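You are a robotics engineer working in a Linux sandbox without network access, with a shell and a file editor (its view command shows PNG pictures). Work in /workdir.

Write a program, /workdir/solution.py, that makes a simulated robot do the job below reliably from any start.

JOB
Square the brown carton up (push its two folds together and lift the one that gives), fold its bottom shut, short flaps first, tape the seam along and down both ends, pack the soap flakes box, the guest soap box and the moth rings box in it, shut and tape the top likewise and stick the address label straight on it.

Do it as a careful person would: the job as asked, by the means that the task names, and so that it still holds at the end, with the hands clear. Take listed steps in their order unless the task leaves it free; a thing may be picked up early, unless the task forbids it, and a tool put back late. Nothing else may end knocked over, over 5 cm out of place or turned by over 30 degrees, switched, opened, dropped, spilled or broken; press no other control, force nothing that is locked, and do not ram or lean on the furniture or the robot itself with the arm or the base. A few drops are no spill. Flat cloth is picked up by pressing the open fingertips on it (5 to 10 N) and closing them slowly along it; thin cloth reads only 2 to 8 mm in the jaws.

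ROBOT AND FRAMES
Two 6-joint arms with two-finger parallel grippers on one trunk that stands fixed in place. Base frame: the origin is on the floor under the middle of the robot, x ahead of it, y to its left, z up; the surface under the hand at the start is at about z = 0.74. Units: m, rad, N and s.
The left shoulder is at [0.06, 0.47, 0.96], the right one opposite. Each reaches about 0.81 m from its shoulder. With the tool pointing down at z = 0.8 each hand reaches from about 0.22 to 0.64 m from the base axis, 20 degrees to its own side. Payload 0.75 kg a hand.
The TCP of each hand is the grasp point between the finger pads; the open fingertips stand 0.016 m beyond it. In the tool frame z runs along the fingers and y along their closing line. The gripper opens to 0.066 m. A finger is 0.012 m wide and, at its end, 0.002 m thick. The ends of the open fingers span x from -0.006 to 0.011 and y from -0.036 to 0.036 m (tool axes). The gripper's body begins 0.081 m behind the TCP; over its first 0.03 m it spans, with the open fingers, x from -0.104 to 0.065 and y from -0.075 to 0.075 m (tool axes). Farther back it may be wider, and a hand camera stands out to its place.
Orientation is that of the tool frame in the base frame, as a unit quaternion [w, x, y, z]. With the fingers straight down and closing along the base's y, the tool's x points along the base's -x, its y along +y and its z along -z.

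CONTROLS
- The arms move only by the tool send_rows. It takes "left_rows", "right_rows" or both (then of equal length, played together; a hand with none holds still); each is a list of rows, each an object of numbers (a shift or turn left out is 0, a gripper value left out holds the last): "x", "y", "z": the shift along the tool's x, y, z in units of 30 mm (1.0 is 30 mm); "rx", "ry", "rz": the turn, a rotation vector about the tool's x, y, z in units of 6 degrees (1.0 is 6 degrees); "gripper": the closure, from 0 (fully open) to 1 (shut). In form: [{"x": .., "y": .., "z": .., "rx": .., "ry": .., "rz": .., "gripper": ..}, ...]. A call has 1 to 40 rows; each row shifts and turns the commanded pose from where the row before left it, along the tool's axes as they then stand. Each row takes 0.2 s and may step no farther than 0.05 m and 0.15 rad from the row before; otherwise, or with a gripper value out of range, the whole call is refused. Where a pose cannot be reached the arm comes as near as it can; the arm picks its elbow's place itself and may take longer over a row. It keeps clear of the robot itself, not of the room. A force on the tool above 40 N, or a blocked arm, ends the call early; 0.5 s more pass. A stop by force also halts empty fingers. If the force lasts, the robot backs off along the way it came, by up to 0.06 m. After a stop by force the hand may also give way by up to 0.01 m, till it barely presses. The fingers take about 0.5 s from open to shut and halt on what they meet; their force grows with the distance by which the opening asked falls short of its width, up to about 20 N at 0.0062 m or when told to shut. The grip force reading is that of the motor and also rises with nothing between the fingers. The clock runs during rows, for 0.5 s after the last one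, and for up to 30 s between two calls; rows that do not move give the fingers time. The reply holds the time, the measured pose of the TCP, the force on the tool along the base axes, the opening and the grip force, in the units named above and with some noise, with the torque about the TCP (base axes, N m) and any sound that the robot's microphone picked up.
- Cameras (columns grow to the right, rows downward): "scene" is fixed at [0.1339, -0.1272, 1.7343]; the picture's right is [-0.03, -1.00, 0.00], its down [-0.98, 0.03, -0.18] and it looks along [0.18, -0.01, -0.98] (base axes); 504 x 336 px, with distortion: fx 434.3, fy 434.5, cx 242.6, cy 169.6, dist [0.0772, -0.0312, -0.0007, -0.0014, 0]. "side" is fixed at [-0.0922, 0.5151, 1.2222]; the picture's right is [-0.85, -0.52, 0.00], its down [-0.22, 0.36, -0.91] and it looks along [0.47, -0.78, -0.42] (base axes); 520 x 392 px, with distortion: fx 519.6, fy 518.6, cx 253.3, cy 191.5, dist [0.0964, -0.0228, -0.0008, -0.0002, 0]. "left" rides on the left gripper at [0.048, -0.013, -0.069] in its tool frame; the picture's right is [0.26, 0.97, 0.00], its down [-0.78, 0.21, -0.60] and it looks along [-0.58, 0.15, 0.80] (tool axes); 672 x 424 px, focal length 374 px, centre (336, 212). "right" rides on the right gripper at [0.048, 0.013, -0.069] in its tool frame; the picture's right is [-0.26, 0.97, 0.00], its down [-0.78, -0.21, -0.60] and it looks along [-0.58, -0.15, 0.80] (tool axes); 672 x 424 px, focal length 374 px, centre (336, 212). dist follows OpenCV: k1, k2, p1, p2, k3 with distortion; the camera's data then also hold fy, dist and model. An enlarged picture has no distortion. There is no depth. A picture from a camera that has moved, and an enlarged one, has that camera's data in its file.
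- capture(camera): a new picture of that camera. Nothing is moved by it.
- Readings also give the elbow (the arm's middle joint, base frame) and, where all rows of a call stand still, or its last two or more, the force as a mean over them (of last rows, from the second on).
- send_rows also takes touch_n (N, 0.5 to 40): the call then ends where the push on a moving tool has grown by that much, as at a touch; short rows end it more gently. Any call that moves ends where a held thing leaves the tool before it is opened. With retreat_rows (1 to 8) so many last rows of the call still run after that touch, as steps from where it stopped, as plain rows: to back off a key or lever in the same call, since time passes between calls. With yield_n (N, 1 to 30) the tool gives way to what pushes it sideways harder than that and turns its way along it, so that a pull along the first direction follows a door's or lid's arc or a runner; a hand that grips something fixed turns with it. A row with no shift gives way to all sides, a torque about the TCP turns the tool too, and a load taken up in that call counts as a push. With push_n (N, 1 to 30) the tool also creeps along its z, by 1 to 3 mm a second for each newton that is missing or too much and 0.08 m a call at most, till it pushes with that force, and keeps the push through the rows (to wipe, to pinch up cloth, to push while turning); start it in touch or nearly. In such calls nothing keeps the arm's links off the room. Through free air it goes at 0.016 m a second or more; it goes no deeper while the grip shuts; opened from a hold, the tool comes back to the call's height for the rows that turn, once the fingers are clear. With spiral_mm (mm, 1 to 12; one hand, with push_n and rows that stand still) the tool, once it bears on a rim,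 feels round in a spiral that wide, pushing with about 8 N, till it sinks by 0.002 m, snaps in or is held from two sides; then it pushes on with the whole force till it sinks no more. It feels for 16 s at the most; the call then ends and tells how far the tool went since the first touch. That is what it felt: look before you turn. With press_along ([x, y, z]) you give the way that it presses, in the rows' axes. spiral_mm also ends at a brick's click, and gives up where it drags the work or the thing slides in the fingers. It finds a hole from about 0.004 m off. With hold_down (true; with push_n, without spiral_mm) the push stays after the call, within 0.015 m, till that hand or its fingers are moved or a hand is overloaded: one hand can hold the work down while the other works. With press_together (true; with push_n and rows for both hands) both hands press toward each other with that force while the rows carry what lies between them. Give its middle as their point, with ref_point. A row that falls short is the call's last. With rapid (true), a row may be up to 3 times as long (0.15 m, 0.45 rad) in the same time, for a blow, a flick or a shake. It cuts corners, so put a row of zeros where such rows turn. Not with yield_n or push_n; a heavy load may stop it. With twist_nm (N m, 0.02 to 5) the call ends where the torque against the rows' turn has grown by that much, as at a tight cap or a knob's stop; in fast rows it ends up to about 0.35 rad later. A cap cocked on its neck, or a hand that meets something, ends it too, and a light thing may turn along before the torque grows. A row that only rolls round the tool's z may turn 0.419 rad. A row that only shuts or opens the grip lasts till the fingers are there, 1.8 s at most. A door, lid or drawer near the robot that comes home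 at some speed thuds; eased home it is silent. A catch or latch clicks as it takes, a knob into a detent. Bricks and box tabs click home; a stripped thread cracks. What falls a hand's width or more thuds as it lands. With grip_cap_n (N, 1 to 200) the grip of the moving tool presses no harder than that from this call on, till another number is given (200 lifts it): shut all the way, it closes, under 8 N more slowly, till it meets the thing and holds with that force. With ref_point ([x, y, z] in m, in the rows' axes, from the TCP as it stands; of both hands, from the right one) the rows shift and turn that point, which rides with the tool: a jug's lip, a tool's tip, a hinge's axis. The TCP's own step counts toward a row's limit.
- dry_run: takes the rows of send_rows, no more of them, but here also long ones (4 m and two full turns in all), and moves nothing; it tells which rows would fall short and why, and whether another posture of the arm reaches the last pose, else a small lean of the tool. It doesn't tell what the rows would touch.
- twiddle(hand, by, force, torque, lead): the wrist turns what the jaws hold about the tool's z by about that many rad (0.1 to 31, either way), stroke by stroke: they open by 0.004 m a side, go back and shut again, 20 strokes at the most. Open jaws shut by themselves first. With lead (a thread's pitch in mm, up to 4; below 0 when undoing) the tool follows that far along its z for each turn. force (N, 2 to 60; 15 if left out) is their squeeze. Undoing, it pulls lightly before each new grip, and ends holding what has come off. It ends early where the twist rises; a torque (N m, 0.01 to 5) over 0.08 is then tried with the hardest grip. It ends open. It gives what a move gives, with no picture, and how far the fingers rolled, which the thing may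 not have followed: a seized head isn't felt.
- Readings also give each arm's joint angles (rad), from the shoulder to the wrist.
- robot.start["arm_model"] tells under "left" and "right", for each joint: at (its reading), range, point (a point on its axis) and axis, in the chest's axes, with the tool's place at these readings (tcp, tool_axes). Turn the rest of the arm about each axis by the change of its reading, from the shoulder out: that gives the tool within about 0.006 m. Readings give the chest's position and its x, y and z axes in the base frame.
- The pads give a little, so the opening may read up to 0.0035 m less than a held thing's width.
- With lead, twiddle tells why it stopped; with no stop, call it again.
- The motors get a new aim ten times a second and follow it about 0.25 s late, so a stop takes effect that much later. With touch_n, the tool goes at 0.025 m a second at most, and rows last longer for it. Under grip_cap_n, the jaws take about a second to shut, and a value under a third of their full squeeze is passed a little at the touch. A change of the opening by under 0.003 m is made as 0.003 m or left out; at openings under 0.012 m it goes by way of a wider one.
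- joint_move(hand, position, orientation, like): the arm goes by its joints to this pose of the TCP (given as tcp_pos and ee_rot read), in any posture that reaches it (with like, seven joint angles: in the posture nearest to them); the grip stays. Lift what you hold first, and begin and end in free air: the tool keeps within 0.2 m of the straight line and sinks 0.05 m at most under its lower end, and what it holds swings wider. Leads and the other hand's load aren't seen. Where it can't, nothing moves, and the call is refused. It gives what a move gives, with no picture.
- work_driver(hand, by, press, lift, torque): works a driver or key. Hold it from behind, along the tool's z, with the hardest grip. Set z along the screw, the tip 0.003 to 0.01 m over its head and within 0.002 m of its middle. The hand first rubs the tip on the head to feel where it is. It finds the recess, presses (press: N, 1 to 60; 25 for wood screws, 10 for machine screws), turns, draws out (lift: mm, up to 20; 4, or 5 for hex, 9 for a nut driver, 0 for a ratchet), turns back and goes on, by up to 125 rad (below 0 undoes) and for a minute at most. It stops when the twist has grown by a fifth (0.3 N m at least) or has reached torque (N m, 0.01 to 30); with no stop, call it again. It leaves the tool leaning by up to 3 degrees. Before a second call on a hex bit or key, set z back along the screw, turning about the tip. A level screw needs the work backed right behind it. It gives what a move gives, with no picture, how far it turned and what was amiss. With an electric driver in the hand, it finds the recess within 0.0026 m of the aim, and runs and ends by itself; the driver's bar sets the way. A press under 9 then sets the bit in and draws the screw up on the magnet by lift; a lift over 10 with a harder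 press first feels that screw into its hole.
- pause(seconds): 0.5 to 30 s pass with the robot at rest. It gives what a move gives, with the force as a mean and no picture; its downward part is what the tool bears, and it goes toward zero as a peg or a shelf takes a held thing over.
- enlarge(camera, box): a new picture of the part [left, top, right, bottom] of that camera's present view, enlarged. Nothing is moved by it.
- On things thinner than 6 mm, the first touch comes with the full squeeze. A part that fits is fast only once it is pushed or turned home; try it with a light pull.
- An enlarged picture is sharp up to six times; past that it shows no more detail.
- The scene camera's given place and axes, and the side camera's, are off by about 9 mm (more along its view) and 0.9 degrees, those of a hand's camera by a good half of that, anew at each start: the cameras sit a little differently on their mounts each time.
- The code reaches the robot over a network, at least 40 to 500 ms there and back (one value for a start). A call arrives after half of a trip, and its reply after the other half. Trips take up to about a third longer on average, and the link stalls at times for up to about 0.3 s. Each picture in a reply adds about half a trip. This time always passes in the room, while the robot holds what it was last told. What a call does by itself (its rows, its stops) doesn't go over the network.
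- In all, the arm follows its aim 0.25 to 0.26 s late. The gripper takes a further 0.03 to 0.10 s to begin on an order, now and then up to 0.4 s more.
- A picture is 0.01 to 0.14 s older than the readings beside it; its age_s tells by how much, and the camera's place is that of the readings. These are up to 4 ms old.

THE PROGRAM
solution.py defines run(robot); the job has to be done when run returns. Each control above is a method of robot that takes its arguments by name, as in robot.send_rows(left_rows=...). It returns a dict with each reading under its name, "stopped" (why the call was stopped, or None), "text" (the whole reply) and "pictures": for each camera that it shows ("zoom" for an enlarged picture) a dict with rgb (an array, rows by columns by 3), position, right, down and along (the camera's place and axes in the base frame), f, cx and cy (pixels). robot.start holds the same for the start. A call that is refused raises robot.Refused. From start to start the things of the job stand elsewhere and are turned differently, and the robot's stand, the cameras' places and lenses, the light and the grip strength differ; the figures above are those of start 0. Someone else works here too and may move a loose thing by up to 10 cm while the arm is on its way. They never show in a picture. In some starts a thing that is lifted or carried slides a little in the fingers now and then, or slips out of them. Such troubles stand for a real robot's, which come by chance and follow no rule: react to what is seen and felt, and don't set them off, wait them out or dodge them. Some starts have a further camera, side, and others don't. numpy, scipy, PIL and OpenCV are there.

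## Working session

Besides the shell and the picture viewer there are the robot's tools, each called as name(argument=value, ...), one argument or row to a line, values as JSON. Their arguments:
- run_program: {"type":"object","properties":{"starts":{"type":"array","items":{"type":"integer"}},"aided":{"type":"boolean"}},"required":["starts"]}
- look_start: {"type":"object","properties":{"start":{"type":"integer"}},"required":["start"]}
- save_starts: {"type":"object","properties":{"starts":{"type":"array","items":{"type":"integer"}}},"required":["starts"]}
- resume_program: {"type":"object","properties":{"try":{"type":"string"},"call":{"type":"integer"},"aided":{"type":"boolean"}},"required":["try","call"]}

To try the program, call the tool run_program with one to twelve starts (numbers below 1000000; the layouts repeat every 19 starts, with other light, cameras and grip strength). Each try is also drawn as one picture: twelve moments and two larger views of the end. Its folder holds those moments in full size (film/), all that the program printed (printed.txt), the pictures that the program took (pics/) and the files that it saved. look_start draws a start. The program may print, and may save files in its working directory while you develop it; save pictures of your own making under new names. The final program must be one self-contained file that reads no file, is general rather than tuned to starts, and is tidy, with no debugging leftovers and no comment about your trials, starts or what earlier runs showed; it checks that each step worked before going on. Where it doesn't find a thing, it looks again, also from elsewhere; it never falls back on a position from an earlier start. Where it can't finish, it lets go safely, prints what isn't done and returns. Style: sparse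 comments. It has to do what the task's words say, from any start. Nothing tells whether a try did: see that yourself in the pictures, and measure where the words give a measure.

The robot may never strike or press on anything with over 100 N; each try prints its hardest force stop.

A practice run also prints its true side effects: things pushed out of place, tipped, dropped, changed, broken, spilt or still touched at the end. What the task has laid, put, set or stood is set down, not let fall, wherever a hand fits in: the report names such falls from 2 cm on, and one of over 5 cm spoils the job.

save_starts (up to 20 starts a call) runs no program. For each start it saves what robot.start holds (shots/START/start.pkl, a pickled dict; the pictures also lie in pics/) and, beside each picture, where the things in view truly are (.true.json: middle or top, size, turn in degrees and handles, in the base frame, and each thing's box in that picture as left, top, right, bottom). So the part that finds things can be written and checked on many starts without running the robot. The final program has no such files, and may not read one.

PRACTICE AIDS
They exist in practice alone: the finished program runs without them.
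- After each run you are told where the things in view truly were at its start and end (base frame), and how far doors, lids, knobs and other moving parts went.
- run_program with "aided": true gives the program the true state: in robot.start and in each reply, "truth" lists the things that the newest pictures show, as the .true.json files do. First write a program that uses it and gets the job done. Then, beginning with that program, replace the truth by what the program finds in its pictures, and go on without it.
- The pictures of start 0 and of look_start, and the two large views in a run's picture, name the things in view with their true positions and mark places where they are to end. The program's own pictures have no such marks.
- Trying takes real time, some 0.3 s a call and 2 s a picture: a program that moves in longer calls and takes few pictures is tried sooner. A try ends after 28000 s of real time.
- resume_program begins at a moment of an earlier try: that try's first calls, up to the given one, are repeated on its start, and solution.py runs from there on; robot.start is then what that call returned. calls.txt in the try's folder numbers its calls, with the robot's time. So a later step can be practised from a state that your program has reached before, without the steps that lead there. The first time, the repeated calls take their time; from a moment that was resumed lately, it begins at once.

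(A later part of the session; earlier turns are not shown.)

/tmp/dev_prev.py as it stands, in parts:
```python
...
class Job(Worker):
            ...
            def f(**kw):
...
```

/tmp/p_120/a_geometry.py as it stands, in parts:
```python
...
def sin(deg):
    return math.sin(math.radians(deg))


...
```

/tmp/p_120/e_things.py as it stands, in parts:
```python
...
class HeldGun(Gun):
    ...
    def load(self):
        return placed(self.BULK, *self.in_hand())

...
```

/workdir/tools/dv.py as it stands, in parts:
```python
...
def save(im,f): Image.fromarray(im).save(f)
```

run_program(
  starts=[140,141,142,144,145,146,147,148,149,150],
  aided=false,
)

```text
start 140: the program ran to its end; ended at 1607 s after 829 calls; force stops 0; side effects: none; picture: runs/122_start140/film.png
truly, at the start (base frame, m): brown carton middle [0.422, -0.251, 0.742], turned -97.0 degrees; soap flakes box middle [0.399, -0.053, 0.77], turned 38.0 degrees; brown carton inside top [0.38, -0.246, 0.818], turned -97.0 degrees; guest soap box middle [0.402, 0.088, 0.76], turned -6.0 degrees; moth rings box middle [0.301, 0.048, 0.771], turned 85.0 degrees; address label middle [0.536, 0.014, 0.815], turned -71.0 degrees; label feeder middle [0.561, 0.023, 0.777], turned -71.0 degrees; brown carton left bottom flap middle [0.344, -0.211, 0.748], turned to 0.0 degrees (shut 90.0, open 0.0); brown carton back bottom flap middle [0.319, -0.389, 0.751], turned to 0.0 degrees (shut 90.0, open 0.0); brown carton back wall middle [0.404, -0.399, 0.751], turned to 178.0 degrees (shut 90.0, open 0.0); brown carton right bottom flap middle [0.319, -0.42, 0.744], turned to -0.0 degrees (shut 90.0, open 0.0); brown carton left wall middle [0.426, -0.221, 0.748], turned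 to 2.0 degrees (shut 90.0, open 0.0); brown carton right wall middle [0.401, -0.43, 0.744], turned to 2.0 degrees (shut 90.0, open 0.0); brown carton front bottom flap middle [0.336, -0.24, 0.742], turned to 0.0 degrees (shut 90.0, open 0.0); brown carton back top flap middle [0.49, -0.41, 0.751], turned to 0.0 degrees (shut 90.0, open 0.0); brown carton right top flap middle [0.483, -0.439, 0.744], turned to -0.0 degrees (shut 90.0, open 0.0)
truly, at the end (base frame, m): brown carton middle [0.383, -0.221, 0.79], turned -92.0 degrees; soap flakes box middle [0.316, -0.264, 0.777], turned -92.0 degrees; brown carton inside top [0.307, -0.218, 0.748], turned -92.0 degrees; guest soap box middle [0.279, -0.184, 0.767], turned -92.0 degrees; moth rings box middle [0.349, -0.188, 0.778], turned -3.0 degrees; address label middle [0.277, -0.218, 0.84], turned 178.0 degrees; brown carton right top flap middle [0.302, -0.29, 0.834], turned to 89.9 degrees (shut 90.0, open 0.0); red tape gun middle [0.382, -0.641, 0.769], turned -13.0 degrees
truly, parts that move: brown carton left bottom flap turns from 90 (shut) to 0 (open) degrees: 0 at the start, 0 to 94.9 on the way, 89.7 at the end; brown carton back bottom flap turns from 90 (shut) to 0 (open) degrees: 0 at the start, -5.5 to 90.3 on the way, 90 at the end; brown carton back wall turns from 90 (shut) to 0 (open) degrees: 178 at the start, 87.8 to 178 on the way, 92.6 at the end; brown carton right bottom flap turns from 90 (shut) to 0 (open) degrees: -0 at the start, -0 to 95.2 on the way, 89.7 at the end; brown carton left wall turns from 90 (shut) to 0 (open) degrees: 2 at the start, 2 to 92.2 on the way, 87.4 at the end; brown carton right wall turns from 90 (shut) to 0 (open) degrees: 2 at the start, 2 to 92.2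 on the way, 87.4 at the end; brown carton front bottom flap turns from 90 (shut) to 0 (open) degrees: 0 at the start, -5.1 to 90.4 on the way, 90 at the end; brown carton back top flap turns from 90 (shut) to 0 (open) degrees: 0 at the start, -47.1 to 90.3 on the way, 90.2 at the end
The carton is packed, taped and labelled.

start 141: the program ran to its end; ended at 1726 s after 880 calls; force stops 0; side effects: none; picture: runs/122_start141/film.png
truly, at the start (base frame, m): brown carton middle [0.39, -0.2, 0.742], turned -90.0 degrees; soap flakes box middle [0.393, 0.028, 0.77], turned -172.0 degrees; brown carton inside top [0.348, -0.2, 0.818], turned -90.0 degrees; guest soap box middle [0.339, 0.153, 0.76], turned 6.0 degrees; moth rings box middle [0.275, 0.06, 0.771], turned -90.0 degrees; address label middle [0.494, 0.06, 0.815], turned -90.0 degrees; brown carton back wall middle [0.39, -0.35, 0.751], turned to 178.0 degrees (shut 90.0, open 0.0); brown carton back bottom flap middle [0.304, -0.35, 0.751], turned to 0.0 degrees (shut 90.0, open 0.0); brown carton left wall middle [0.39, -0.17, 0.748], turned to 2.0 degrees (shut 90.0, open 0.0); brown carton front bottom flap middle [0.304, -0.2, 0.742], turned to 0.0 degrees (shut 90.0, open 0.0); brown carton left bottom flap middle [0.308, -0.17, 0.748], turned to 0.0 degrees (shut 90.0, open 0.0); brown carton back top flap middle [0.477, -0.35, 0.751], turned to 0.0 degrees (shut 90.0, open 0.0); brown carton right bottom flap middle [0.308, -0.38, 0.744], turned to -0.0 degrees (shut 90.0, open 0.0); brown carton front top flap middle [0.477, -0.2, 0.742], turned to 0.0 degrees (shut 90.0, open 0.0); brown carton left top flap middle [0.473, -0.17, 0.748], turned to 0.0 degrees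 (shut 90.0, open 0.0); label feeder middle [0.52, 0.06, 0.777], turned -90.0 degrees
truly, at the end (base frame, m): brown carton middle [0.42, -0.168, 0.79], turned -95.0 degrees; soap flakes box middle [0.353, -0.204, 0.777], turned 85.0 degrees; brown carton inside top [0.344, -0.162, 0.748], turned -95.0 degrees; guest soap box middle [0.319, -0.125, 0.767], turned -95.0 degrees; moth rings box middle [0.388, -0.13, 0.778], turned 175.0 degrees; address label middle [0.314, -0.16, 0.84], turned 176.0 degrees; red tape gun middle [0.407, -0.575, 0.769], turned -1.0 degrees
truly, parts that move: brown carton back wall turns from 90 (shut) to 0 (open) degrees: 178 at the start, 89.6 to 178 on the way, 90.8 at the end; brown carton back bottom flap turns from 90 (shut) to 0 (open) degrees: 0 at the start, -6.8 to 90.3 on the way, 90 at the end; brown carton left wall turns from 90 (shut) to 0 (open) degrees: 2 at the start, 2 to 90.5 on the way, 89.2 at the end; brown carton front bottom flap turns from 90 (shut) to 0 (open) degrees: 0 at the start, -6.6 to 90.3 on the way, 90 at the end; brown carton left bottom flap turns from 90 (shut) to 0 (open) degrees: 0 at the start, 0 to 90 on the way, 89.7 at the end; brown carton back top flap turns from 90 (shut) to 0 (open) degrees: 0 at the start, -42.7 to 90.3 on the way, 90.2 at the end; brown carton right bottom flap turns from 90 (shut) to 0 (open) degrees: -0 at the start, -0 to 94.4 on the way, 89.7 at the end; brown carton front top flap turns from 90 (shut) to 0 (open) degrees: 0 at the start, -44.4 to 90.3 on the way, 90.2 at the end
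Try 1 of 6: no room for the left hand to work.
Try 1 of 6: the moth rings box is not in the hand.
The carton is packed, taped and labelled.

start 142: the program ran to its end; ended at 1422 s after 774 calls; force stops 0; side effects: none; picture: runs/122_start142/film.png
truly, at the start (base frame, m): brown carton middle [0.349, -0.131, 0.742], turned -93.0 degrees; soap flakes box middle [0.337, 0.082, 0.77], turned -97.0 degrees; brown carton inside top [0.307, -0.128, 0.818], turned -93.0 degrees; guest soap box middle [0.336, 0.189, 0.76], turned -134.0 degrees; moth rings box middle [0.225, 0.115, 0.771], turned -115.0 degrees; address label middle [0.486, 0.107, 0.815], turned -75.0 degrees; label feeder middle [0.511, 0.114, 0.777], turned -75.0 degrees; brown carton left wall middle [0.351, -0.101, 0.748], turned to 2.0 degrees (shut 90.0, open 0.0); brown carton left bottom flap middle [0.268, -0.096, 0.748], turned to 0.0 degrees (shut 90.0, open 0.0); brown carton front bottom flap middle [0.263, -0.126, 0.742], turned to 0.0 degrees (shut 90.0, open 0.0); brown carton back wall middle [0.34, -0.28, 0.751], turned to 178.0 degrees (shut 90.0, open 0.0); brown carton back bottom flap middle [0.254, -0.275, 0.751], turned to 0.0 degrees (shut 90.0, open 0.0); brown carton left top flap middle [0.433, -0.106, 0.748], turned to 0.0 degrees (shut 90.0, open 0.0); brown carton front top flap middle [0.435, -0.136, 0.742], turned to 0.0 degrees (shut 90.0, open 0.0); brown carton back top flap middle [0.426, -0.286, 0.751], turned to 0.0 degrees (shut 90.0, open 0.0); carton leaflet middle [0.592, -0.22, 0.873], turned -86.0 degrees
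truly, at the end (base frame, m): brown carton middle [0.427, -0.159, 0.79], turned -95.0 degrees; soap flakes box middle [0.357, -0.197, 0.777], turned 85.0 degrees; brown carton inside top [0.351, -0.152, 0.748], turned -95.0 degrees; guest soap box middle [0.323, -0.118, 0.767], turned -94.0 degrees; moth rings box middle [0.394, -0.131, 0.778], turned -94.0 degrees; address label middle [0.322, -0.149, 0.84], turned 175.0 degrees; red tape gun middle [0.474, -0.573, 0.769], turned 20.0 degrees
truly, parts that move: brown carton left wall turns from 90 (shut) to 0 (open) degrees: 2 at the start, 2 to 91.6 on the way, 87.4 at the end; brown carton left bottom flap turns from 90 (shut) to 0 (open) degrees: 0 at the start, 0 to 94.4 on the way, 89.7 at the end; brown carton front bottom flap turns from 90 (shut) to 0 (open) degrees: 0 at the start, -6.4 to 90.4 on the way, 90 at the end; brown carton back wall turns from 90 (shut) to 0 (open) degrees: 178 at the start, 88.4 to 178 on the way, 92.6 at the end; brown carton back bottom flap turns from 90 (shut) to 0 (open) degrees: 0 at the start, -1.6 to 90.3 on the way, 90 at the end; brown carton left top flap turns from 90 (shut) to 0 (open) degrees: 0 at the start, -55.5 to 90 on the way, 89.9 at the end; brown carton front top flap turns from 90 (shut) to 0 (open) degrees: 0 at the start, -47.7 to 90.3 on the way, 90.2 at the end; brown carton back top flap turns from 90 (shut) to 0 (open) degrees: 0 at the start, -44.9 to 90.3 on the way, 90.2 at the end
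The carton is packed, taped and labelled.

start 144: the program ran to its end; ended at 1643 s after 813 calls; force stops 0; side effects: none; picture: runs/122_start144/film.png
truly, at the start (base frame, m): brown carton middle [0.468, 0.016, 0.742], turned -83.0 degrees; soap flakes box middle [0.45, 0.187, 0.77], turned -127.0 degrees; brown carton inside top [0.426, 0.011, 0.818], turned -83.0 degrees; guest soap box middle [0.391, 0.293, 0.76], turned 154.0 degrees; moth rings box middle [0.321, 0.185, 0.771], turned -93.0 degrees; address label middle [0.608, 0.225, 0.815], turned -94.0 degrees; brown carton back bottom flap middle [0.4, -0.143, 0.751], turned to 0.0 degrees (shut 90.0, open 0.0); brown carton front bottom flap middle [0.382, 0.006, 0.742], turned to 0.0 degrees (shut 90.0, open 0.0); brown carton left bottom flap middle [0.383, 0.036, 0.748], turned to 0.0 degrees (shut 90.0, open 0.0); brown carton right bottom flap middle [0.407, -0.172, 0.744], turned to -0.0 degrees (shut 90.0, open 0.0); brown carton back wall middle [0.486, -0.133, 0.751], turned to 178.0 degrees (shut 90.0, open 0.0); brown carton left wall middle [0.465, 0.046, 0.748], turned to 2.0 degrees (shut 90.0, open 0.0); brown carton right wall middle [0.489, -0.163, 0.744], turned to 2.0 degrees (shut 90.0, open 0.0); label feeder middle [0.634, 0.224, 0.777], turned -94.0 degrees; brown carton left top flap middle [0.547, 0.056, 0.748], turned to 0.0 degrees (shut 90.0, open 0.0)
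truly, at the end (base frame, m): brown carton middle [0.433, -0.152, 0.79], turned -90.0 degrees; soap flakes box middle [0.367, -0.192, 0.777], turned -90.0 degrees; brown carton inside top [0.356, -0.151, 0.748], turned -90.0 degrees; guest soap box middle [0.329, -0.116, 0.767], turned 90.0 degrees; moth rings box middle [0.4, -0.118, 0.778], turned 90.0 degrees; address label middle [0.322, -0.145, 0.84], turned 179.0 degrees
truly, parts that move: brown carton back bottom flap turns from 90 (shut) to 0 (open) degrees: 0 at the start, -4 to 90.3 on the way, 90 at the end; brown carton front bottom flap turns from 90 (shut) to 0 (open) degrees: 0 at the start, -5.6 to 90.3 on the way, 90 at the end; brown carton left bottom flap turns from 90 (shut) to 0 (open) degrees: 0 at the start, 0 to 90 on the way, 89.7 at the end; brown carton right bottom flap turns from 90 (shut) to 0 (open) degrees: -0 at the start, -0 to 94.5 on the way, 89.7 at the end; brown carton back wall turns from 90 (shut) to 0 (open) degrees: 178 at the start, 90.1 to 178 on the way, 90.5 at the end; brown carton left wall turns from 90 (shut) to 0 (open) degrees: 2 at the start, 2 to 89.9 on the way, 89.5 at the end; brown carton right wall turns from 90 (shut) to 0 (open) degrees: 2 at the start, 2 to 89.9 on the way, 89.5 at the end; brown carton left top flap turns from 90 (shut) to 0 (open) degrees: 0 at the start, -53.4 to 90 on the way, 89.9 at the end
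The carton is packed, taped and labelled.

start 145: the program ran to its end; ended at 1430 s after 846 calls; force stops 0; side effects: none; picture: runs/122_start145/film.png
truly, at the start (base frame, m): brown carton middle [0.477, -0.179, 0.742], turned -82.0 degrees; soap flakes box middle [0.41, 0.114, 0.77], turned -94.0 degrees; brown carton inside top [0.435, -0.185, 0.818], turned -82.0 degrees; guest soap box middle [0.448, 0.23, 0.76], turned -92.0 degrees; moth rings box middle [0.322, 0.153, 0.771], turned -96.0 degrees; address label middle [0.553, 0.154, 0.815], turned -76.0 degrees; brown carton left bottom flap middle [0.391, -0.161, 0.748], turned to 0.0 degrees (shut 90.0, open 0.0); brown carton front bottom flap middle [0.391, -0.192, 0.742], turned to 0.0 degrees (shut 90.0, open 0.0); brown carton left wall middle [0.472, -0.15, 0.748], turned to 2.0 degrees (shut 90.0, open 0.0); brown carton back bottom flap middle [0.413, -0.34, 0.751], turned to 0.0 degrees (shut 90.0, open 0.0); brown carton left top flap middle [0.554, -0.138, 0.748], turned to 0.0 degrees (shut 90.0, open 0.0); label feeder middle [0.578, 0.16, 0.777], turned -76.0 degrees; brown carton front top flap middle [0.562, -0.167, 0.742], turned to 0.0 degrees (shut 90.0, open 0.0); brown carton back wall middle [0.498, -0.328, 0.751], turned to 178.0 degrees (shut 90.0, open 0.0); brown carton right bottom flap middle [0.421, -0.369, 0.744], turned to -0.0 degrees (shut 90.0, open 0.0); brown carton right wall middle [0.502, -0.358, 0.744], turned to 2.0 degrees (shut 90.0, open 0.0)
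truly, at the end (base frame, m): brown carton middle [0.433, -0.151, 0.79], turned -91.0 degrees; soap flakes box middle [0.367, -0.19, 0.777], turned -90.0 degrees; brown carton inside top [0.357, -0.15, 0.748], turned -91.0 degrees; guest soap box middle [0.327, -0.114, 0.767], turned -90.0 degrees; moth rings box middle [0.399, -0.117, 0.778], turned 179.0 degrees; address label middle [0.326, -0.147, 0.84], turned 179.0 degrees
truly, parts that move: brown carton left bottom flap turns from 90 (shut) to 0 (open) degrees: 0 at the start, 0 to 90 on the way, 89.7 at the end; brown carton front bottom flap turns from 90 (shut) to 0 (open) degrees: 0 at the start, -6.5 to 90.3 on the way, 90 at the end; brown carton left wall turns from 90 (shut) to 0 (open) degrees: 2 at the start, 2 to 91.1 on the way, 89.5 at the end; brown carton back bottom flap turns from 90 (shut) to 0 (open) degrees: 0 at the start, -5.1 to 90.2 on the way, 90 at the end; brown carton left top flap turns from 90 (shut) to 0 (open) degrees: 0 at the start, -54.1 to 91.1 on the way, 89.9 at the end; brown carton front top flap turns from 90 (shut) to 0 (open) degrees: 0 at the start, -45.2 to 90.3 on the way, 90.1 at the end; brown carton back wall turns from 90 (shut) to 0 (open) degrees: 178 at the start, 88.9 to 178 on the way, 90.5 at the end; brown carton right bottom flap turns from 90 (shut) to 0 (open) degrees: -0 at the start, -0 to 94.4 on the way, 89.7 at the end
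Try 1 of 6: the moth rings box has moved.
The carton is packed, taped and labelled.

start 146: the program ran to its end; ended at 1456 s after 804 calls; force stops 0; side effects: none; picture: runs/122_start146/film.png
truly, at the start (base frame, m): brown carton middle [0.403, -0.29, 0.742], turned -105.0 degrees; soap flakes box middle [0.413, -0.044, 0.77], turned -66.0 degrees; brown carton inside top [0.362, -0.279, 0.818], turned -105.0 degrees; guest soap box middle [0.41, 0.059, 0.76], turned 78.0 degrees; moth rings box middle [0.275, 0.005, 0.771], turned -74.0 degrees; address label middle [0.549, 0.026, 0.815], turned -94.0 degrees; brown carton back top flap middle [0.447, -0.457, 0.751], turned to 0.0 degrees (shut 90.0, open 0.0); brown carton front top flap middle [0.486, -0.312, 0.742], turned to 0.0 degrees (shut 90.0, open 0.0); brown carton back wall middle [0.364, -0.435, 0.751], turned to 178.0 degrees (shut 90.0, open 0.0); brown carton left top flap middle [0.49, -0.282, 0.748], turned to 0.0 degrees (shut 90.0, open 0.0); label feeder middle [0.575, 0.025, 0.777], turned -94.0 degrees; brown carton left wall middle [0.41, -0.261, 0.748], turned to 2.0 degrees (shut 90.0, open 0.0); brown carton right top flap middle [0.436, -0.485, 0.744], turned to -0.0 degrees (shut 90.0, open 0.0); carton leaflet middle [0.661, -0.286, 0.873], turned -86.0 degrees; brown carton right wall middle [0.356, -0.464, 0.744], turned to 2.0 degrees (shut 90.0, open 0.0); brown carton back bottom flap middle [0.28, -0.413, 0.751], turned to 0.0 degrees (shut 90.0, open 0.0)
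truly, at the end (base frame, m): brown carton middle [0.433, -0.151, 0.79], turned -90.0 degrees; soap flakes box middle [0.368, -0.194, 0.777], turned -90.0 degrees; brown carton inside top [0.356, -0.151, 0.748], turned -90.0 degrees; guest soap box middle [0.329, -0.117, 0.767], turned 90.0 degrees; moth rings box middle [0.396, -0.119, 0.778], turned -90.0 degrees; address label middle [0.324, -0.15, 0.84], turned 179.0 degrees; red tape gun middle [0.413, -0.652, 0.769], turned -22.0 degrees
truly, parts that move: brown carton back top flap turns from 90 (shut) to 0 (open) degrees: 0 at the start, -45.6 to 90.4 on the way, 90.2 at the end; brown carton front top flap turns from 90 (shut) to 0 (open) degrees: 0 at the start, -47.6 to 90.3 on the way, 90.2 at the end; brown carton back wall turns from 90 (shut) to 0 (open) degrees: 178 at the start, 88 to 178 on the way, 91 at the end; brown carton left top flap turns from 90 (shut) to 0 (open) degrees: 0 at the start, -55.2 to 93 on the way, 89.9 at the end; brown carton left wall turns from 90 (shut) to 0 (open) degrees: 2 at the start, 2 to 92 on the way, 89 at the end; brown carton right top flap turns from 90 (shut) to 0 (open) degrees: -0 at the start, -51.3 to 93.8 on the way, 89.9 at the end; brown carton right wall turns from 90 (shut) to 0 (open) degrees: 2 at the start, 2 to 92 on the way, 89 at the end; brown carton back bottom flap turns from 90 (shut) to 0 (open) degrees: 0 at the start, -4.8 to 90.3 on the way, 90 at the end
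The carton is packed, taped and labelled.

start 147: the program ran to its end; ended at 1692 s after 808 calls; force stops 0; side effects: none; picture: runs/122_start147/film.png
truly, at the start (base frame, m): brown carton middle [0.402, -0.058, 0.742], turned -70.0 degrees; soap flakes box middle [0.449, 0.158, 0.77], turned -108.0 degrees; brown carton inside top [0.363, -0.072, 0.818], turned -70.0 degrees; guest soap box middle [0.413, 0.255, 0.76], turned -88.0 degrees; moth rings box middle [0.32, 0.122, 0.771], turned -101.0 degrees; address label middle [0.552, 0.153, 0.815], turned -93.0 degrees; brown carton front bottom flap middle [0.321, -0.087, 0.742], turned to 0.0 degrees (shut 90.0, open 0.0); brown carton left bottom flap middle [0.314, -0.058, 0.748], turned to 0.0 degrees (shut 90.0, open 0.0); brown carton back bottom flap middle [0.373, -0.228, 0.751], turned to 0.0 degrees (shut 90.0, open 0.0); brown carton left wall middle [0.392, -0.029, 0.748], turned to 2.0 degrees (shut 90.0, open 0.0); brown carton back wall middle [0.454, -0.198, 0.751], turned to 178.0 degrees (shut 90.0, open 0.0); brown carton left top flap middle [0.469, -0.001, 0.748], turned to 0.0 degrees (shut 90.0, open 0.0); brown carton front top flap middle [0.483, -0.028, 0.742], turned to 0.0 degrees (shut 90.0, open 0.0); brown carton back top flap middle [0.535, -0.169, 0.751], turned to 0.0 degrees (shut 90.0, open 0.0); label feeder middle [0.578, 0.152, 0.777], turned -93.0 degrees; carton leaflet middle [0.745, -0.163, 0.873], turned -86.0 degrees
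truly, at the end (base frame, m): brown carton middle [0.43, -0.149, 0.79], turned -88.0 degrees; soap flakes box middle [0.366, -0.194, 0.777], turned -88.0 degrees; brown carton inside top [0.353, -0.151, 0.748], turned -88.0 degrees; guest soap box middle [0.324, -0.118, 0.767], turned -88.0 degrees; moth rings box middle [0.394, -0.124, 0.778], turned 92.0 degrees; address label middle [0.321, -0.149, 0.84], turned -179.0 degrees
truly, parts that move: brown carton front bottom flap turns from 90 (shut) to 0 (open) degrees: 0 at the start, -5.9 to 90.4 on the way, 90 at the end; brown carton left bottom flap turns from 90 (shut) to 0 (open) degrees: 0 at the start, 0 to 93.5 on the way, 89.7 at the end; brown carton back bottom flap turns from 90 (shut) to 0 (open) degrees: 0 at the start, -5.7 to 90.3 on the way, 90 at the end; brown carton left wall turns from 90 (shut) to 0 (open) degrees: 2 at the start, 2 to 91.4 on the way, 89.4 at the end; brown carton back wall turns from 90 (shut) to 0 (open) degrees: 178 at the start, 88.6 to 178 on the way, 90.6 at the end; brown carton left top flap turns from 90 (shut) to 0 (open) degrees: 0 at the start, -54.8 to 90 on the way, 89.9 at the end; brown carton front top flap turns from 90 (shut) to 0 (open) degrees: 0 at the start, -46.8 to 90.3 on the way, 90.2 at the end; brown carton back top flap turns from 90 (shut) to 0 (open) degrees: 0 at the start, -42.4 to 90.3 on the way, 90.2 at the end
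The carton is packed, taped and labelled.

start 148: the program ran to its end; ended at 1541 s after 828 calls; force stops 0; side effects: none; picture: runs/122_start148/film.png
truly, at the start (base frame, m): brown carton middle [0.433, -0.082, 0.742], turned -91.0 degrees; soap flakes box middle [0.406, 0.098, 0.77], turned -177.0 degrees; brown carton inside top [0.391, -0.082, 0.818], turned -91.0 degrees; guest soap box middle [0.454, 0.224, 0.76], turned -83.0 degrees; moth rings box middle [0.334, 0.135, 0.771], turned -84.0 degrees; address label middle [0.548, 0.181, 0.815], turned -94.0 degrees; brown carton front bottom flap middle [0.346, -0.081, 0.742], turned to 0.0 degrees (shut 90.0, open 0.0); brown carton left bottom flap middle [0.351, -0.051, 0.748], turned to 0.0 degrees (shut 90.0, open 0.0); brown carton back bottom flap middle [0.345, -0.231, 0.751], turned to 0.0 degrees (shut 90.0, open 0.0); brown carton left wall middle [0.433, -0.052, 0.748], turned to 2.0 degrees (shut 90.0, open 0.0); brown carton right bottom flap middle [0.349, -0.261, 0.744], turned to -0.0 degrees (shut 90.0, open 0.0); brown carton back wall middle [0.431, -0.232, 0.751], turned to 178.0 degrees (shut 90.0, open 0.0); brown carton right wall middle [0.431, -0.262, 0.744], turned to 2.0 degrees (shut 90.0, open 0.0); brown carton left top flap middle [0.516, -0.053, 0.748], turned to 0.0 degrees (shut 90.0, open 0.0); brown carton front top flap middle [0.519, -0.083, 0.742], turned to 0.0 degrees (shut 90.0, open 0.0); brown carton back top flap middle [0.518, -0.233, 0.751], turned to 0.0 degrees (shut 90.0, open 0.0)
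truly, at the end (base frame, m): brown carton middle [0.432, -0.157, 0.79], turned -93.0 degrees; soap flakes box middle [0.365, -0.192, 0.777], turned 88.0 degrees; brown carton inside top [0.355, -0.153, 0.748], turned -93.0 degrees; guest soap box middle [0.329, -0.116, 0.767], turned -93.0 degrees; moth rings box middle [0.397, -0.12, 0.778], turned 178.0 degrees; address label middle [0.323, -0.149, 0.84], turned 177.0 degrees
truly, parts that move: brown carton front bottom flap turns from 90 (shut) to 0 (open) degrees: 0 at the start, -6.6 to 90.4 on the way, 90 at the end; brown carton left bottom flap turns from 90 (shut) to 0 (open) degrees: 0 at the start, 0 to 92.7 on the way, 89.7 at the end; brown carton back bottom flap turns from 90 (shut) to 0 (open) degrees: 0 at the start, -4.8 to 90.3 on the way, 90 at the end; brown carton left wall turns from 90 (shut) to 0 (open) degrees: 2 at the start, 2 to 91 on the way, 88.7 at the end; brown carton right bottom flap turns from 90 (shut) to 0 (open) degrees: -0 at the start, -0 to 93.1 on the way, 89.7 at the end; brown carton back wall turns from 90 (shut) to 0 (open) degrees: 178 at the start, 89 to 178 on the way, 91.3 at the end; brown carton right wall turns from 90 (shut) to 0 (open) degrees: 2 at the start, 2 to 91 on the way, 88.7 at the end; brown carton left top flap turns from 90 (shut) to 0 (open) degrees: 0 at the start, -55.1 to 90 on the way, 89.9 at the end
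The carton is packed, taped and labelled.

start 149: the program ran to its end; ended at 1507 s after 794 calls; force stops 0; side effects: none; picture: runs/122_start149/film.png
truly, at the start (base frame, m): soap flakes box middle [0.405, 0.045, 0.77], turned -86.0 degrees; brown carton inside top [0.3, -0.154, 0.818], turned -62.0 degrees; guest soap box middle [0.361, 0.152, 0.76], turned -41.0 degrees; moth rings box middle [0.307, 0.061, 0.771], turned -90.0 degrees; address label middle [0.524, 0.064, 0.815], turned -90.0 degrees; brown carton back wall middle [0.407, -0.267, 0.751], turned to 178.0 degrees (shut 90.0, open 0.0); brown carton back bottom flap middle [0.33, -0.307, 0.751], turned to 0.0 degrees (shut 90.0, open 0.0); brown carton right wall middle [0.421, -0.294, 0.744], turned to 2.0 degrees (shut 90.0, open 0.0); brown carton right bottom flap middle [0.348, -0.332, 0.744], turned to -0.0 degrees (shut 90.0, open 0.0); brown carton back top flap middle [0.483, -0.227, 0.751], turned to 0.0 degrees (shut 90.0, open 0.0); brown carton right top flap middle [0.494, -0.256, 0.744], turned to -0.0 degrees (shut 90.0, open 0.0); brown carton front bottom flap middle [0.261, -0.174, 0.742], turned to 0.0 degrees (shut 90.0, open 0.0); brown carton left wall middle [0.324, -0.107, 0.748], turned to 2.0 degrees (shut 90.0, open 0.0); brown carton left bottom flap middle [0.251, -0.145, 0.748], turned to 0.0 degrees (shut 90.0, open 0.0); brown carton front top flap middle [0.414, -0.094, 0.742], turned to 0.0 degrees (shut 90.0, open 0.0); brown carton left top flap middle [0.397, -0.069, 0.748], turned to 0.0 degrees (shut 90.0, open 0.0)
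truly, at the end (base frame, m): brown carton middle [0.432, -0.159, 0.79], turned -93.0 degrees; soap flakes box middle [0.365, -0.199, 0.777], turned -92.0 degrees; brown carton inside top [0.355, -0.155, 0.748], turned -93.0 degrees; guest soap box middle [0.328, -0.119, 0.767], turned -92.0 degrees; moth rings box middle [0.399, -0.123, 0.778], turned -93.0 degrees; address label middle [0.324, -0.151, 0.84], turned 177.0 degrees
truly, parts that move: brown carton back wall turns from 90 (shut) to 0 (open) degrees: 178 at the start, 89.7 to 178 on the way, 91.5 at the end; brown carton back bottom flap turns from 90 (shut) to 0 (open) degrees: 0 at the start, -4.6 to 90.3 on the way, 90 at the end; brown carton right wall turns from 90 (shut) to 0 (open) degrees: 2 at the start, 2 to 90.3 on the way, 88.5 at the end; brown carton right bottom flap turns from 90 (shut) to 0 (open) degrees: -0 at the start, -0 to 93.3 on the way, 89.7 at the end; brown carton back top flap turns from 90 (shut) to 0 (open) degrees: 0 at the start, -45.5 to 90.3 on the way, 90.2 at the end; brown carton right top flap turns from 90 (shut) to 0 (open) degrees: -0 at the start, -52.9 to 94.8 on the way, 89.9 at the end; brown carton front bottom flap turns from 90 (shut) to 0 (open) degrees: 0 at the start, -6.2 to 90.3 on the way, 90 at the end; brown carton left wall turns from 90 (shut) to 0 (open) degrees: 2 at the start, 2 to 90.3 on the way, 88.5 at the end
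The carton is packed, taped and labelled.

start 150: the program ran to its end; ended at 1430 s after 821 calls; force stops 0; side effects: none; picture: runs/122_start150/film.png
truly, at the start (base frame, m): brown carton middle [0.341, -0.102, 0.742], turned -102.0 degrees; soap flakes box middle [0.35, 0.148, 0.77], turned -5.0 degrees; brown carton inside top [0.299, -0.094, 0.818], turned -102.0 degrees; guest soap box middle [0.362, 0.255, 0.76], turned -18.0 degrees; moth rings box middle [0.226, 0.187, 0.771], turned -10.0 degrees; address label middle [0.471, 0.153, 0.815], turned -75.0 degrees; brown carton left wall middle [0.347, -0.073, 0.748], turned to 2.0 degrees (shut 90.0, open 0.0); brown carton left bottom flap middle [0.266, -0.056, 0.748], turned to 0.0 degrees (shut 90.0, open 0.0); brown carton back wall middle [0.311, -0.249, 0.751], turned to 178.0 degrees (shut 90.0, open 0.0); brown carton front bottom flap middle [0.256, -0.085, 0.742], turned to 0.0 degrees (shut 90.0, open 0.0); brown carton left top flap middle [0.428, -0.089, 0.748], turned to 0.0 degrees (shut 90.0, open 0.0); brown carton front top flap middle [0.425, -0.119, 0.742], turned to 0.0 degrees (shut 90.0, open 0.0); label feeder middle [0.496, 0.159, 0.777], turned -75.0 degrees; brown carton back bottom flap middle [0.226, -0.232, 0.751], turned to 0.0 degrees (shut 90.0, open 0.0); brown carton back top flap middle [0.395, -0.266, 0.751], turned to 0.0 degrees (shut 90.0, open 0.0); brown carton right wall middle [0.305, -0.279, 0.744], turned to 2.0 degrees (shut 90.0, open 0.0)
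truly, at the end (base frame, m): brown carton middle [0.443, -0.151, 0.79], turned -91.0 degrees; soap flakes box middle [0.377, -0.192, 0.777], turned -91.0 degrees; brown carton inside top [0.366, -0.15, 0.748], turned -91.0 degrees; guest soap box middle [0.34, -0.116, 0.767], turned -91.0 degrees; moth rings box middle [0.409, -0.124, 0.778], turned -90.0 degrees; address label middle [0.338, -0.144, 0.84], turned -180.0 degrees; red tape gun middle [0.388, -0.51, 0.769], turned -23.0 degrees
truly, parts that move: brown carton left wall turns from 90 (shut) to 0 (open) degrees: 2 at the start, 2 to 99.2 on the way, 88.8 at the end; brown carton left bottom flap turns from 90 (shut) to 0 (open) degrees: 0 at the start, 0 to 93 on the way, 89.7 at the end; brown carton back wall turns from 90 (shut) to 0 (open) degrees: 178 at the start, 80.8 to 178 on the way, 91.2 at the end; brown carton front bottom flap turns from 90 (shut) to 0 (open) degrees: 0 at the start, -2 to 90.4 on the way, 90 at the end; brown carton left top flap turns from 90 (shut) to 0 (open) degrees: 0 at the start, -55.7 to 90.2 on the way, 89.9 at the end; brown carton front top flap turns from 90 (shut) to 0 (open) degrees: 0 at the start, -47.6 to 90.3 on the way, 90.2 at the end; brown carton back bottom flap turns from 90 (shut) to 0 (open) degrees: 0 at the start, -2.2 to 90.3 on the way, 90 at the end; brown carton back top flap turns from 90 (shut) to 0 (open) degrees: 0 at the start, -47.2 to 90.3 on the way, 90.3 at the end
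Try 1 of 6: the soap flakes box is not in the hand.
The carton is packed, taped and labelled.
```

```bash
cd /workdir && cp solution.py keep/final_122.py && cat > /tmp/end.py <<'E'
import sys,glob,cv2,numpy as np
from PIL import Image
run=sys.argv[1]; ims=[]
for d in sorted(glob.glob(f'/workdir/runs/{run}_start*')):
    F=sorted(glob.glob(d+'/pics/*.png'),key=lambda f:int(f.split('/')[-1].split('_')[0]))
    for cam in ('left','right'):
        im=np.array(Image.open([f for f in F if cam in f.split('/')[-1]][-1]).convert('RGB')); im=cv2.resize(im,(480,303),interpolation=cv2.INTER_AREA)
        cv2.putText(im,d[-3:]+' '+cam,(5,20),0,0.6,(255,255,0),2); ims.append(im)
Image.fromarray(np.vstack([np.hstack(ims[i:i+4]) for i in range(0,len(ims),4)])).save('/workdir/view/a.png')
E
python /tmp/end.py 122
```

```text
(no output)
```

View /workdir/view/a.png

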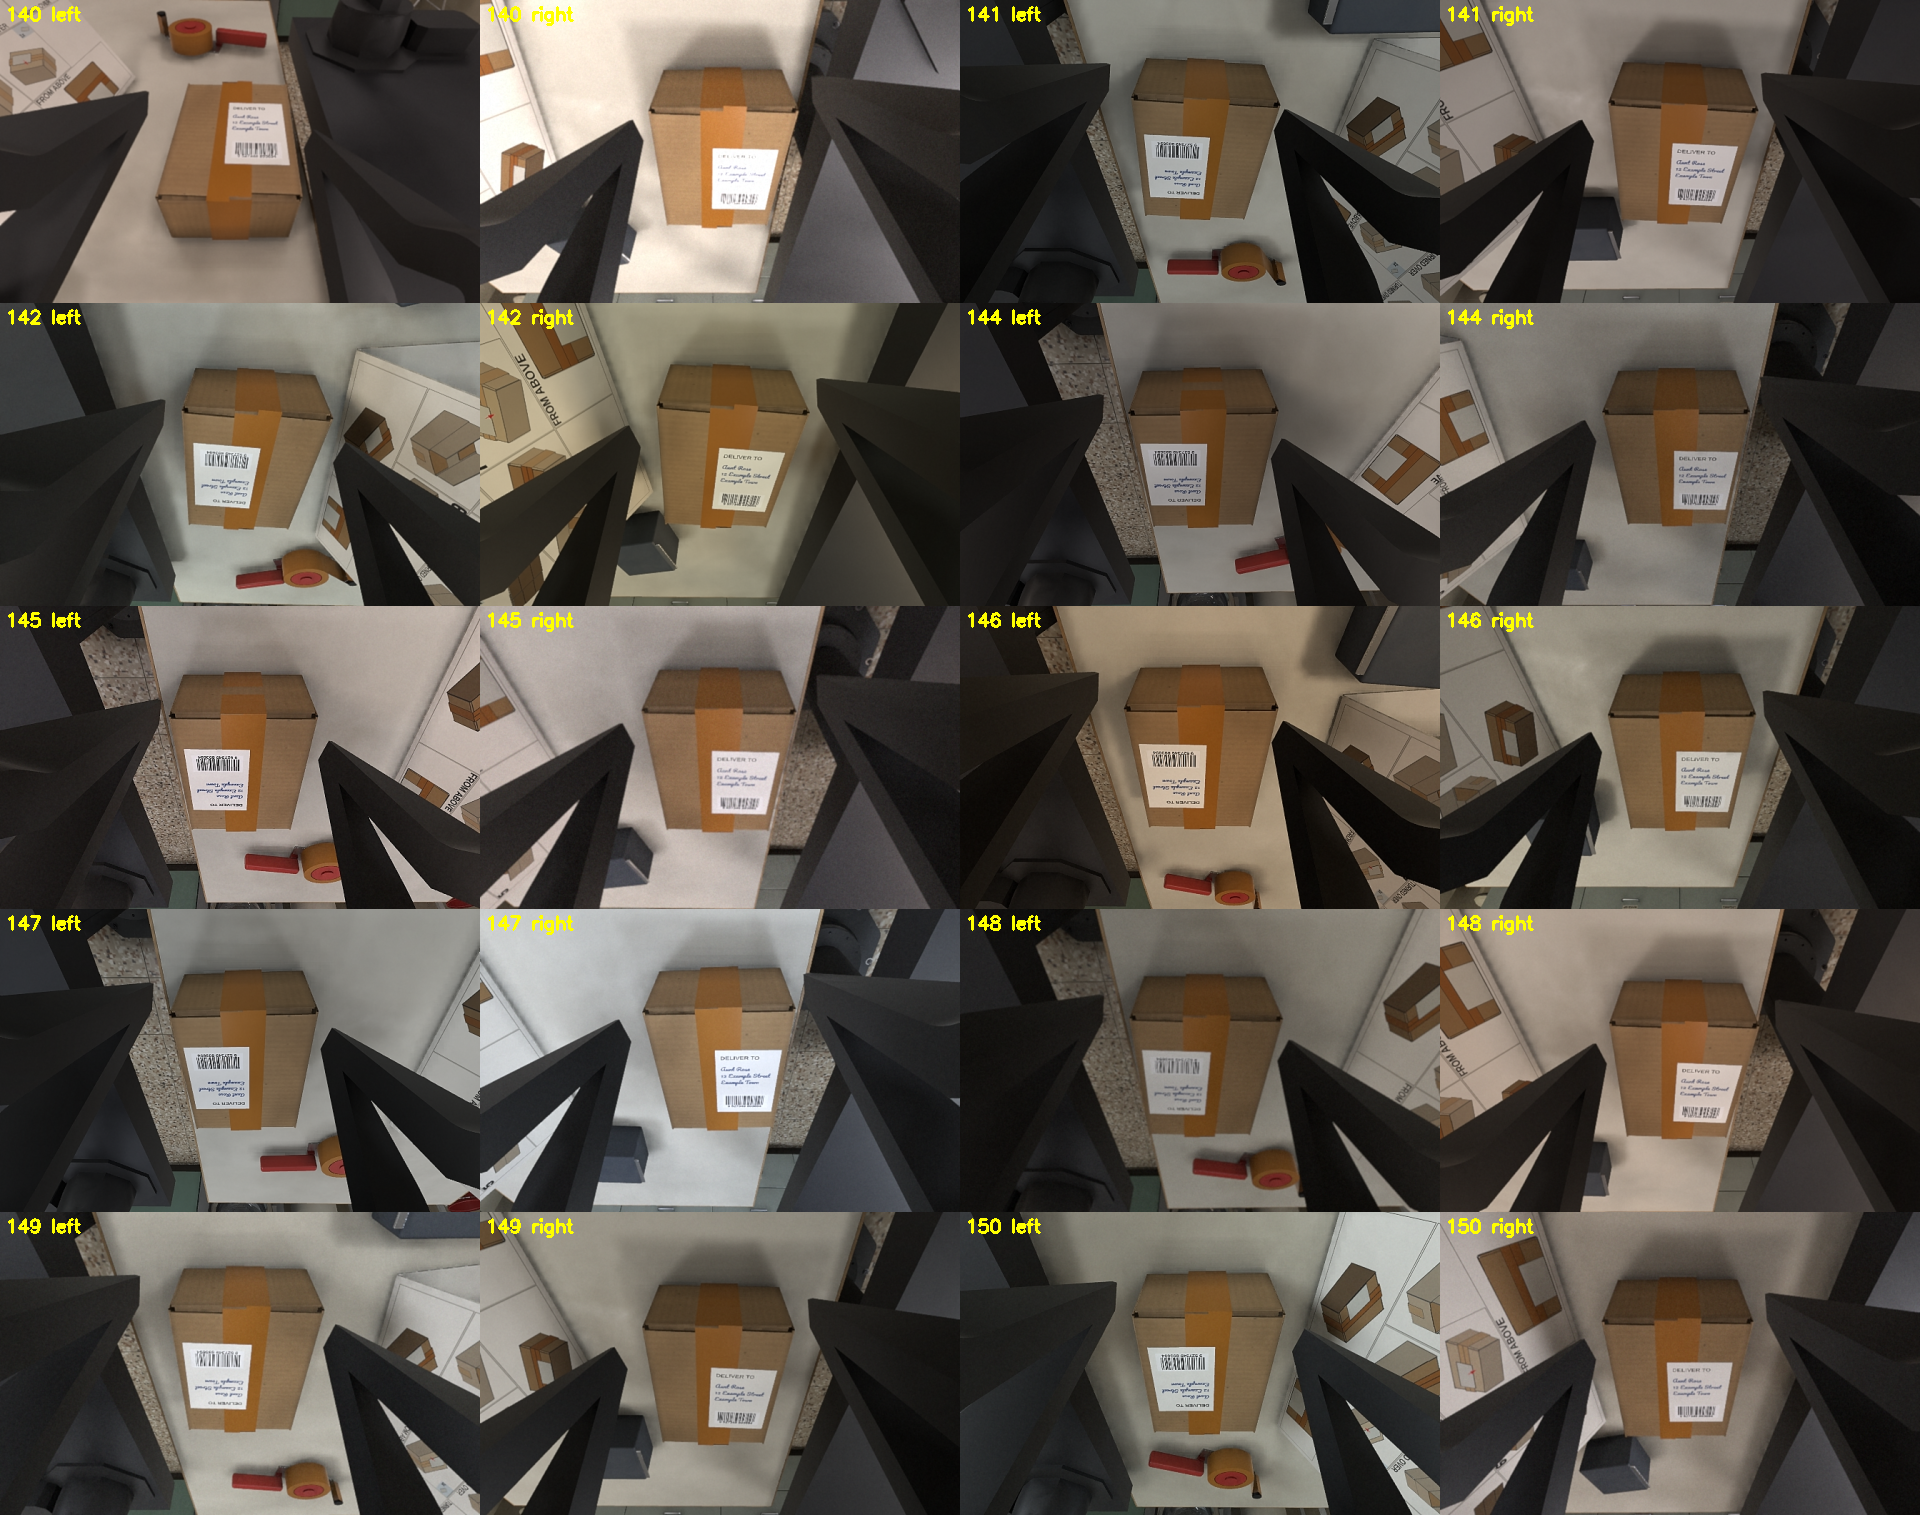

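```bash
cd /workdir && cat > /tmp/bot.py <<'E'
import sys,glob,cv2,json,numpy as np
from PIL import Image
run=sys.argv[1]; ims=[]
for d in sorted(glob.glob(f'/workdir/runs/{run}_start*')):
    F=sorted(glob.glob(d+'/pics/*.png'),key=lambda f:int(f.split('/')[-1].split('_')[0])); J=[json.load(open(f[:-3]+'json')) for f in F]; pairs=[]
    for i in range(len(F)-1):
        if F[i].endswith('left.png') and F[i+1].endswith('right.png'):
            a,b=J[i],J[i+1]
            if all(min(abs(j['along'][2]+np.sin(np.radians(s))) for s in (48,60))<0.06 for j in (a,b)) and a['along'][1]<-0.3 and b['along'][1]>0.3:
                pairs.append((i,(a['position'][2]+b['position'][2])/2))
    top=pairs[-1][1]; tall=[i for i,z in pairs if z>top+0.04]
    print(d[-3:],[(i,round(z,2)) for i,z in pairs])
    for f in F[tall[-1]:tall[-1]+2]:
        im=cv2.resize(np.array(Image.open(f).convert('RGB')),(480,303),interpolation=cv2.INTER_AREA); cv2.putText(im,d[-3:]+' '+f.split('/')[-1],(5,20),0,0.6,(255,255,0),2); ims.append(im)
Image.fromarray(np.vstack([np.hstack(ims[i:i+4]) for i in range(0,len(ims),4)])).save('/workdir/view/a.png')
E
python /tmp/bot.py 122 | cut -c1-200; grep -h "" runs/122_start141/printed.txt runs/122_start150/printed.txt | cut -c1-200; grep -c . runs/122_start141/calls.txt; grep -iE "stop|thud" runs/122_start1*/calls.txt | head
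```

```text
140 [(104, 1.13), (141, 1.13), (195, 1.07), (231, 1.07), (248, 1.07), (251, 1.07)]
141 [(57, 1.03), (105, 1.14), (139, 1.13), (183, 1.08), (218, 1.08), (254, 1.07), (273, 1.07), (276, 1.07)]
142 [(90, 1.13), (127, 1.13), (182, 1.07), (217, 1.07), (236, 1.07), (239, 1.07)]
144 [(58, 0.87), (90, 1.14), (128, 1.13), (186, 1.08), (223, 1.07), (240, 1.07), (243, 1.07)]
145 [(56, 1.03), (114, 1.14), (150, 1.13), (206, 1.07), (243, 1.07), (262, 1.07), (265, 1.07)]
146 [(100, 1.14), (135, 1.13), (189, 1.07), (221, 1.07), (240, 1.07), (243, 1.07)]
147 [(90, 1.14), (128, 1.13), (185, 1.07), (225, 1.07), (245, 1.07), (248, 1.07)]
148 [(89, 1.14), (124, 1.13), (183, 1.07), (218, 1.07), (239, 1.07), (242, 1.07)]
149 [(96, 1.14), (130, 1.13), (184, 1.07), (216, 1.07), (235, 1.07), (238, 1.07)]
150 [(55, 1.03), (107, 1.13), (140, 1.13), (195, 1.07), (226, 1.07), (246, 1.07), (249, 1.07)]
Try 1 of 6: no room for the left hand to work.
Try 1 of 6: the moth rings box is not in the hand.
The carton is packed, taped and labelled.
Try 1 of 6: the soap flakes box is not in the hand.
The carton is packed, taped and labelled.
880
```

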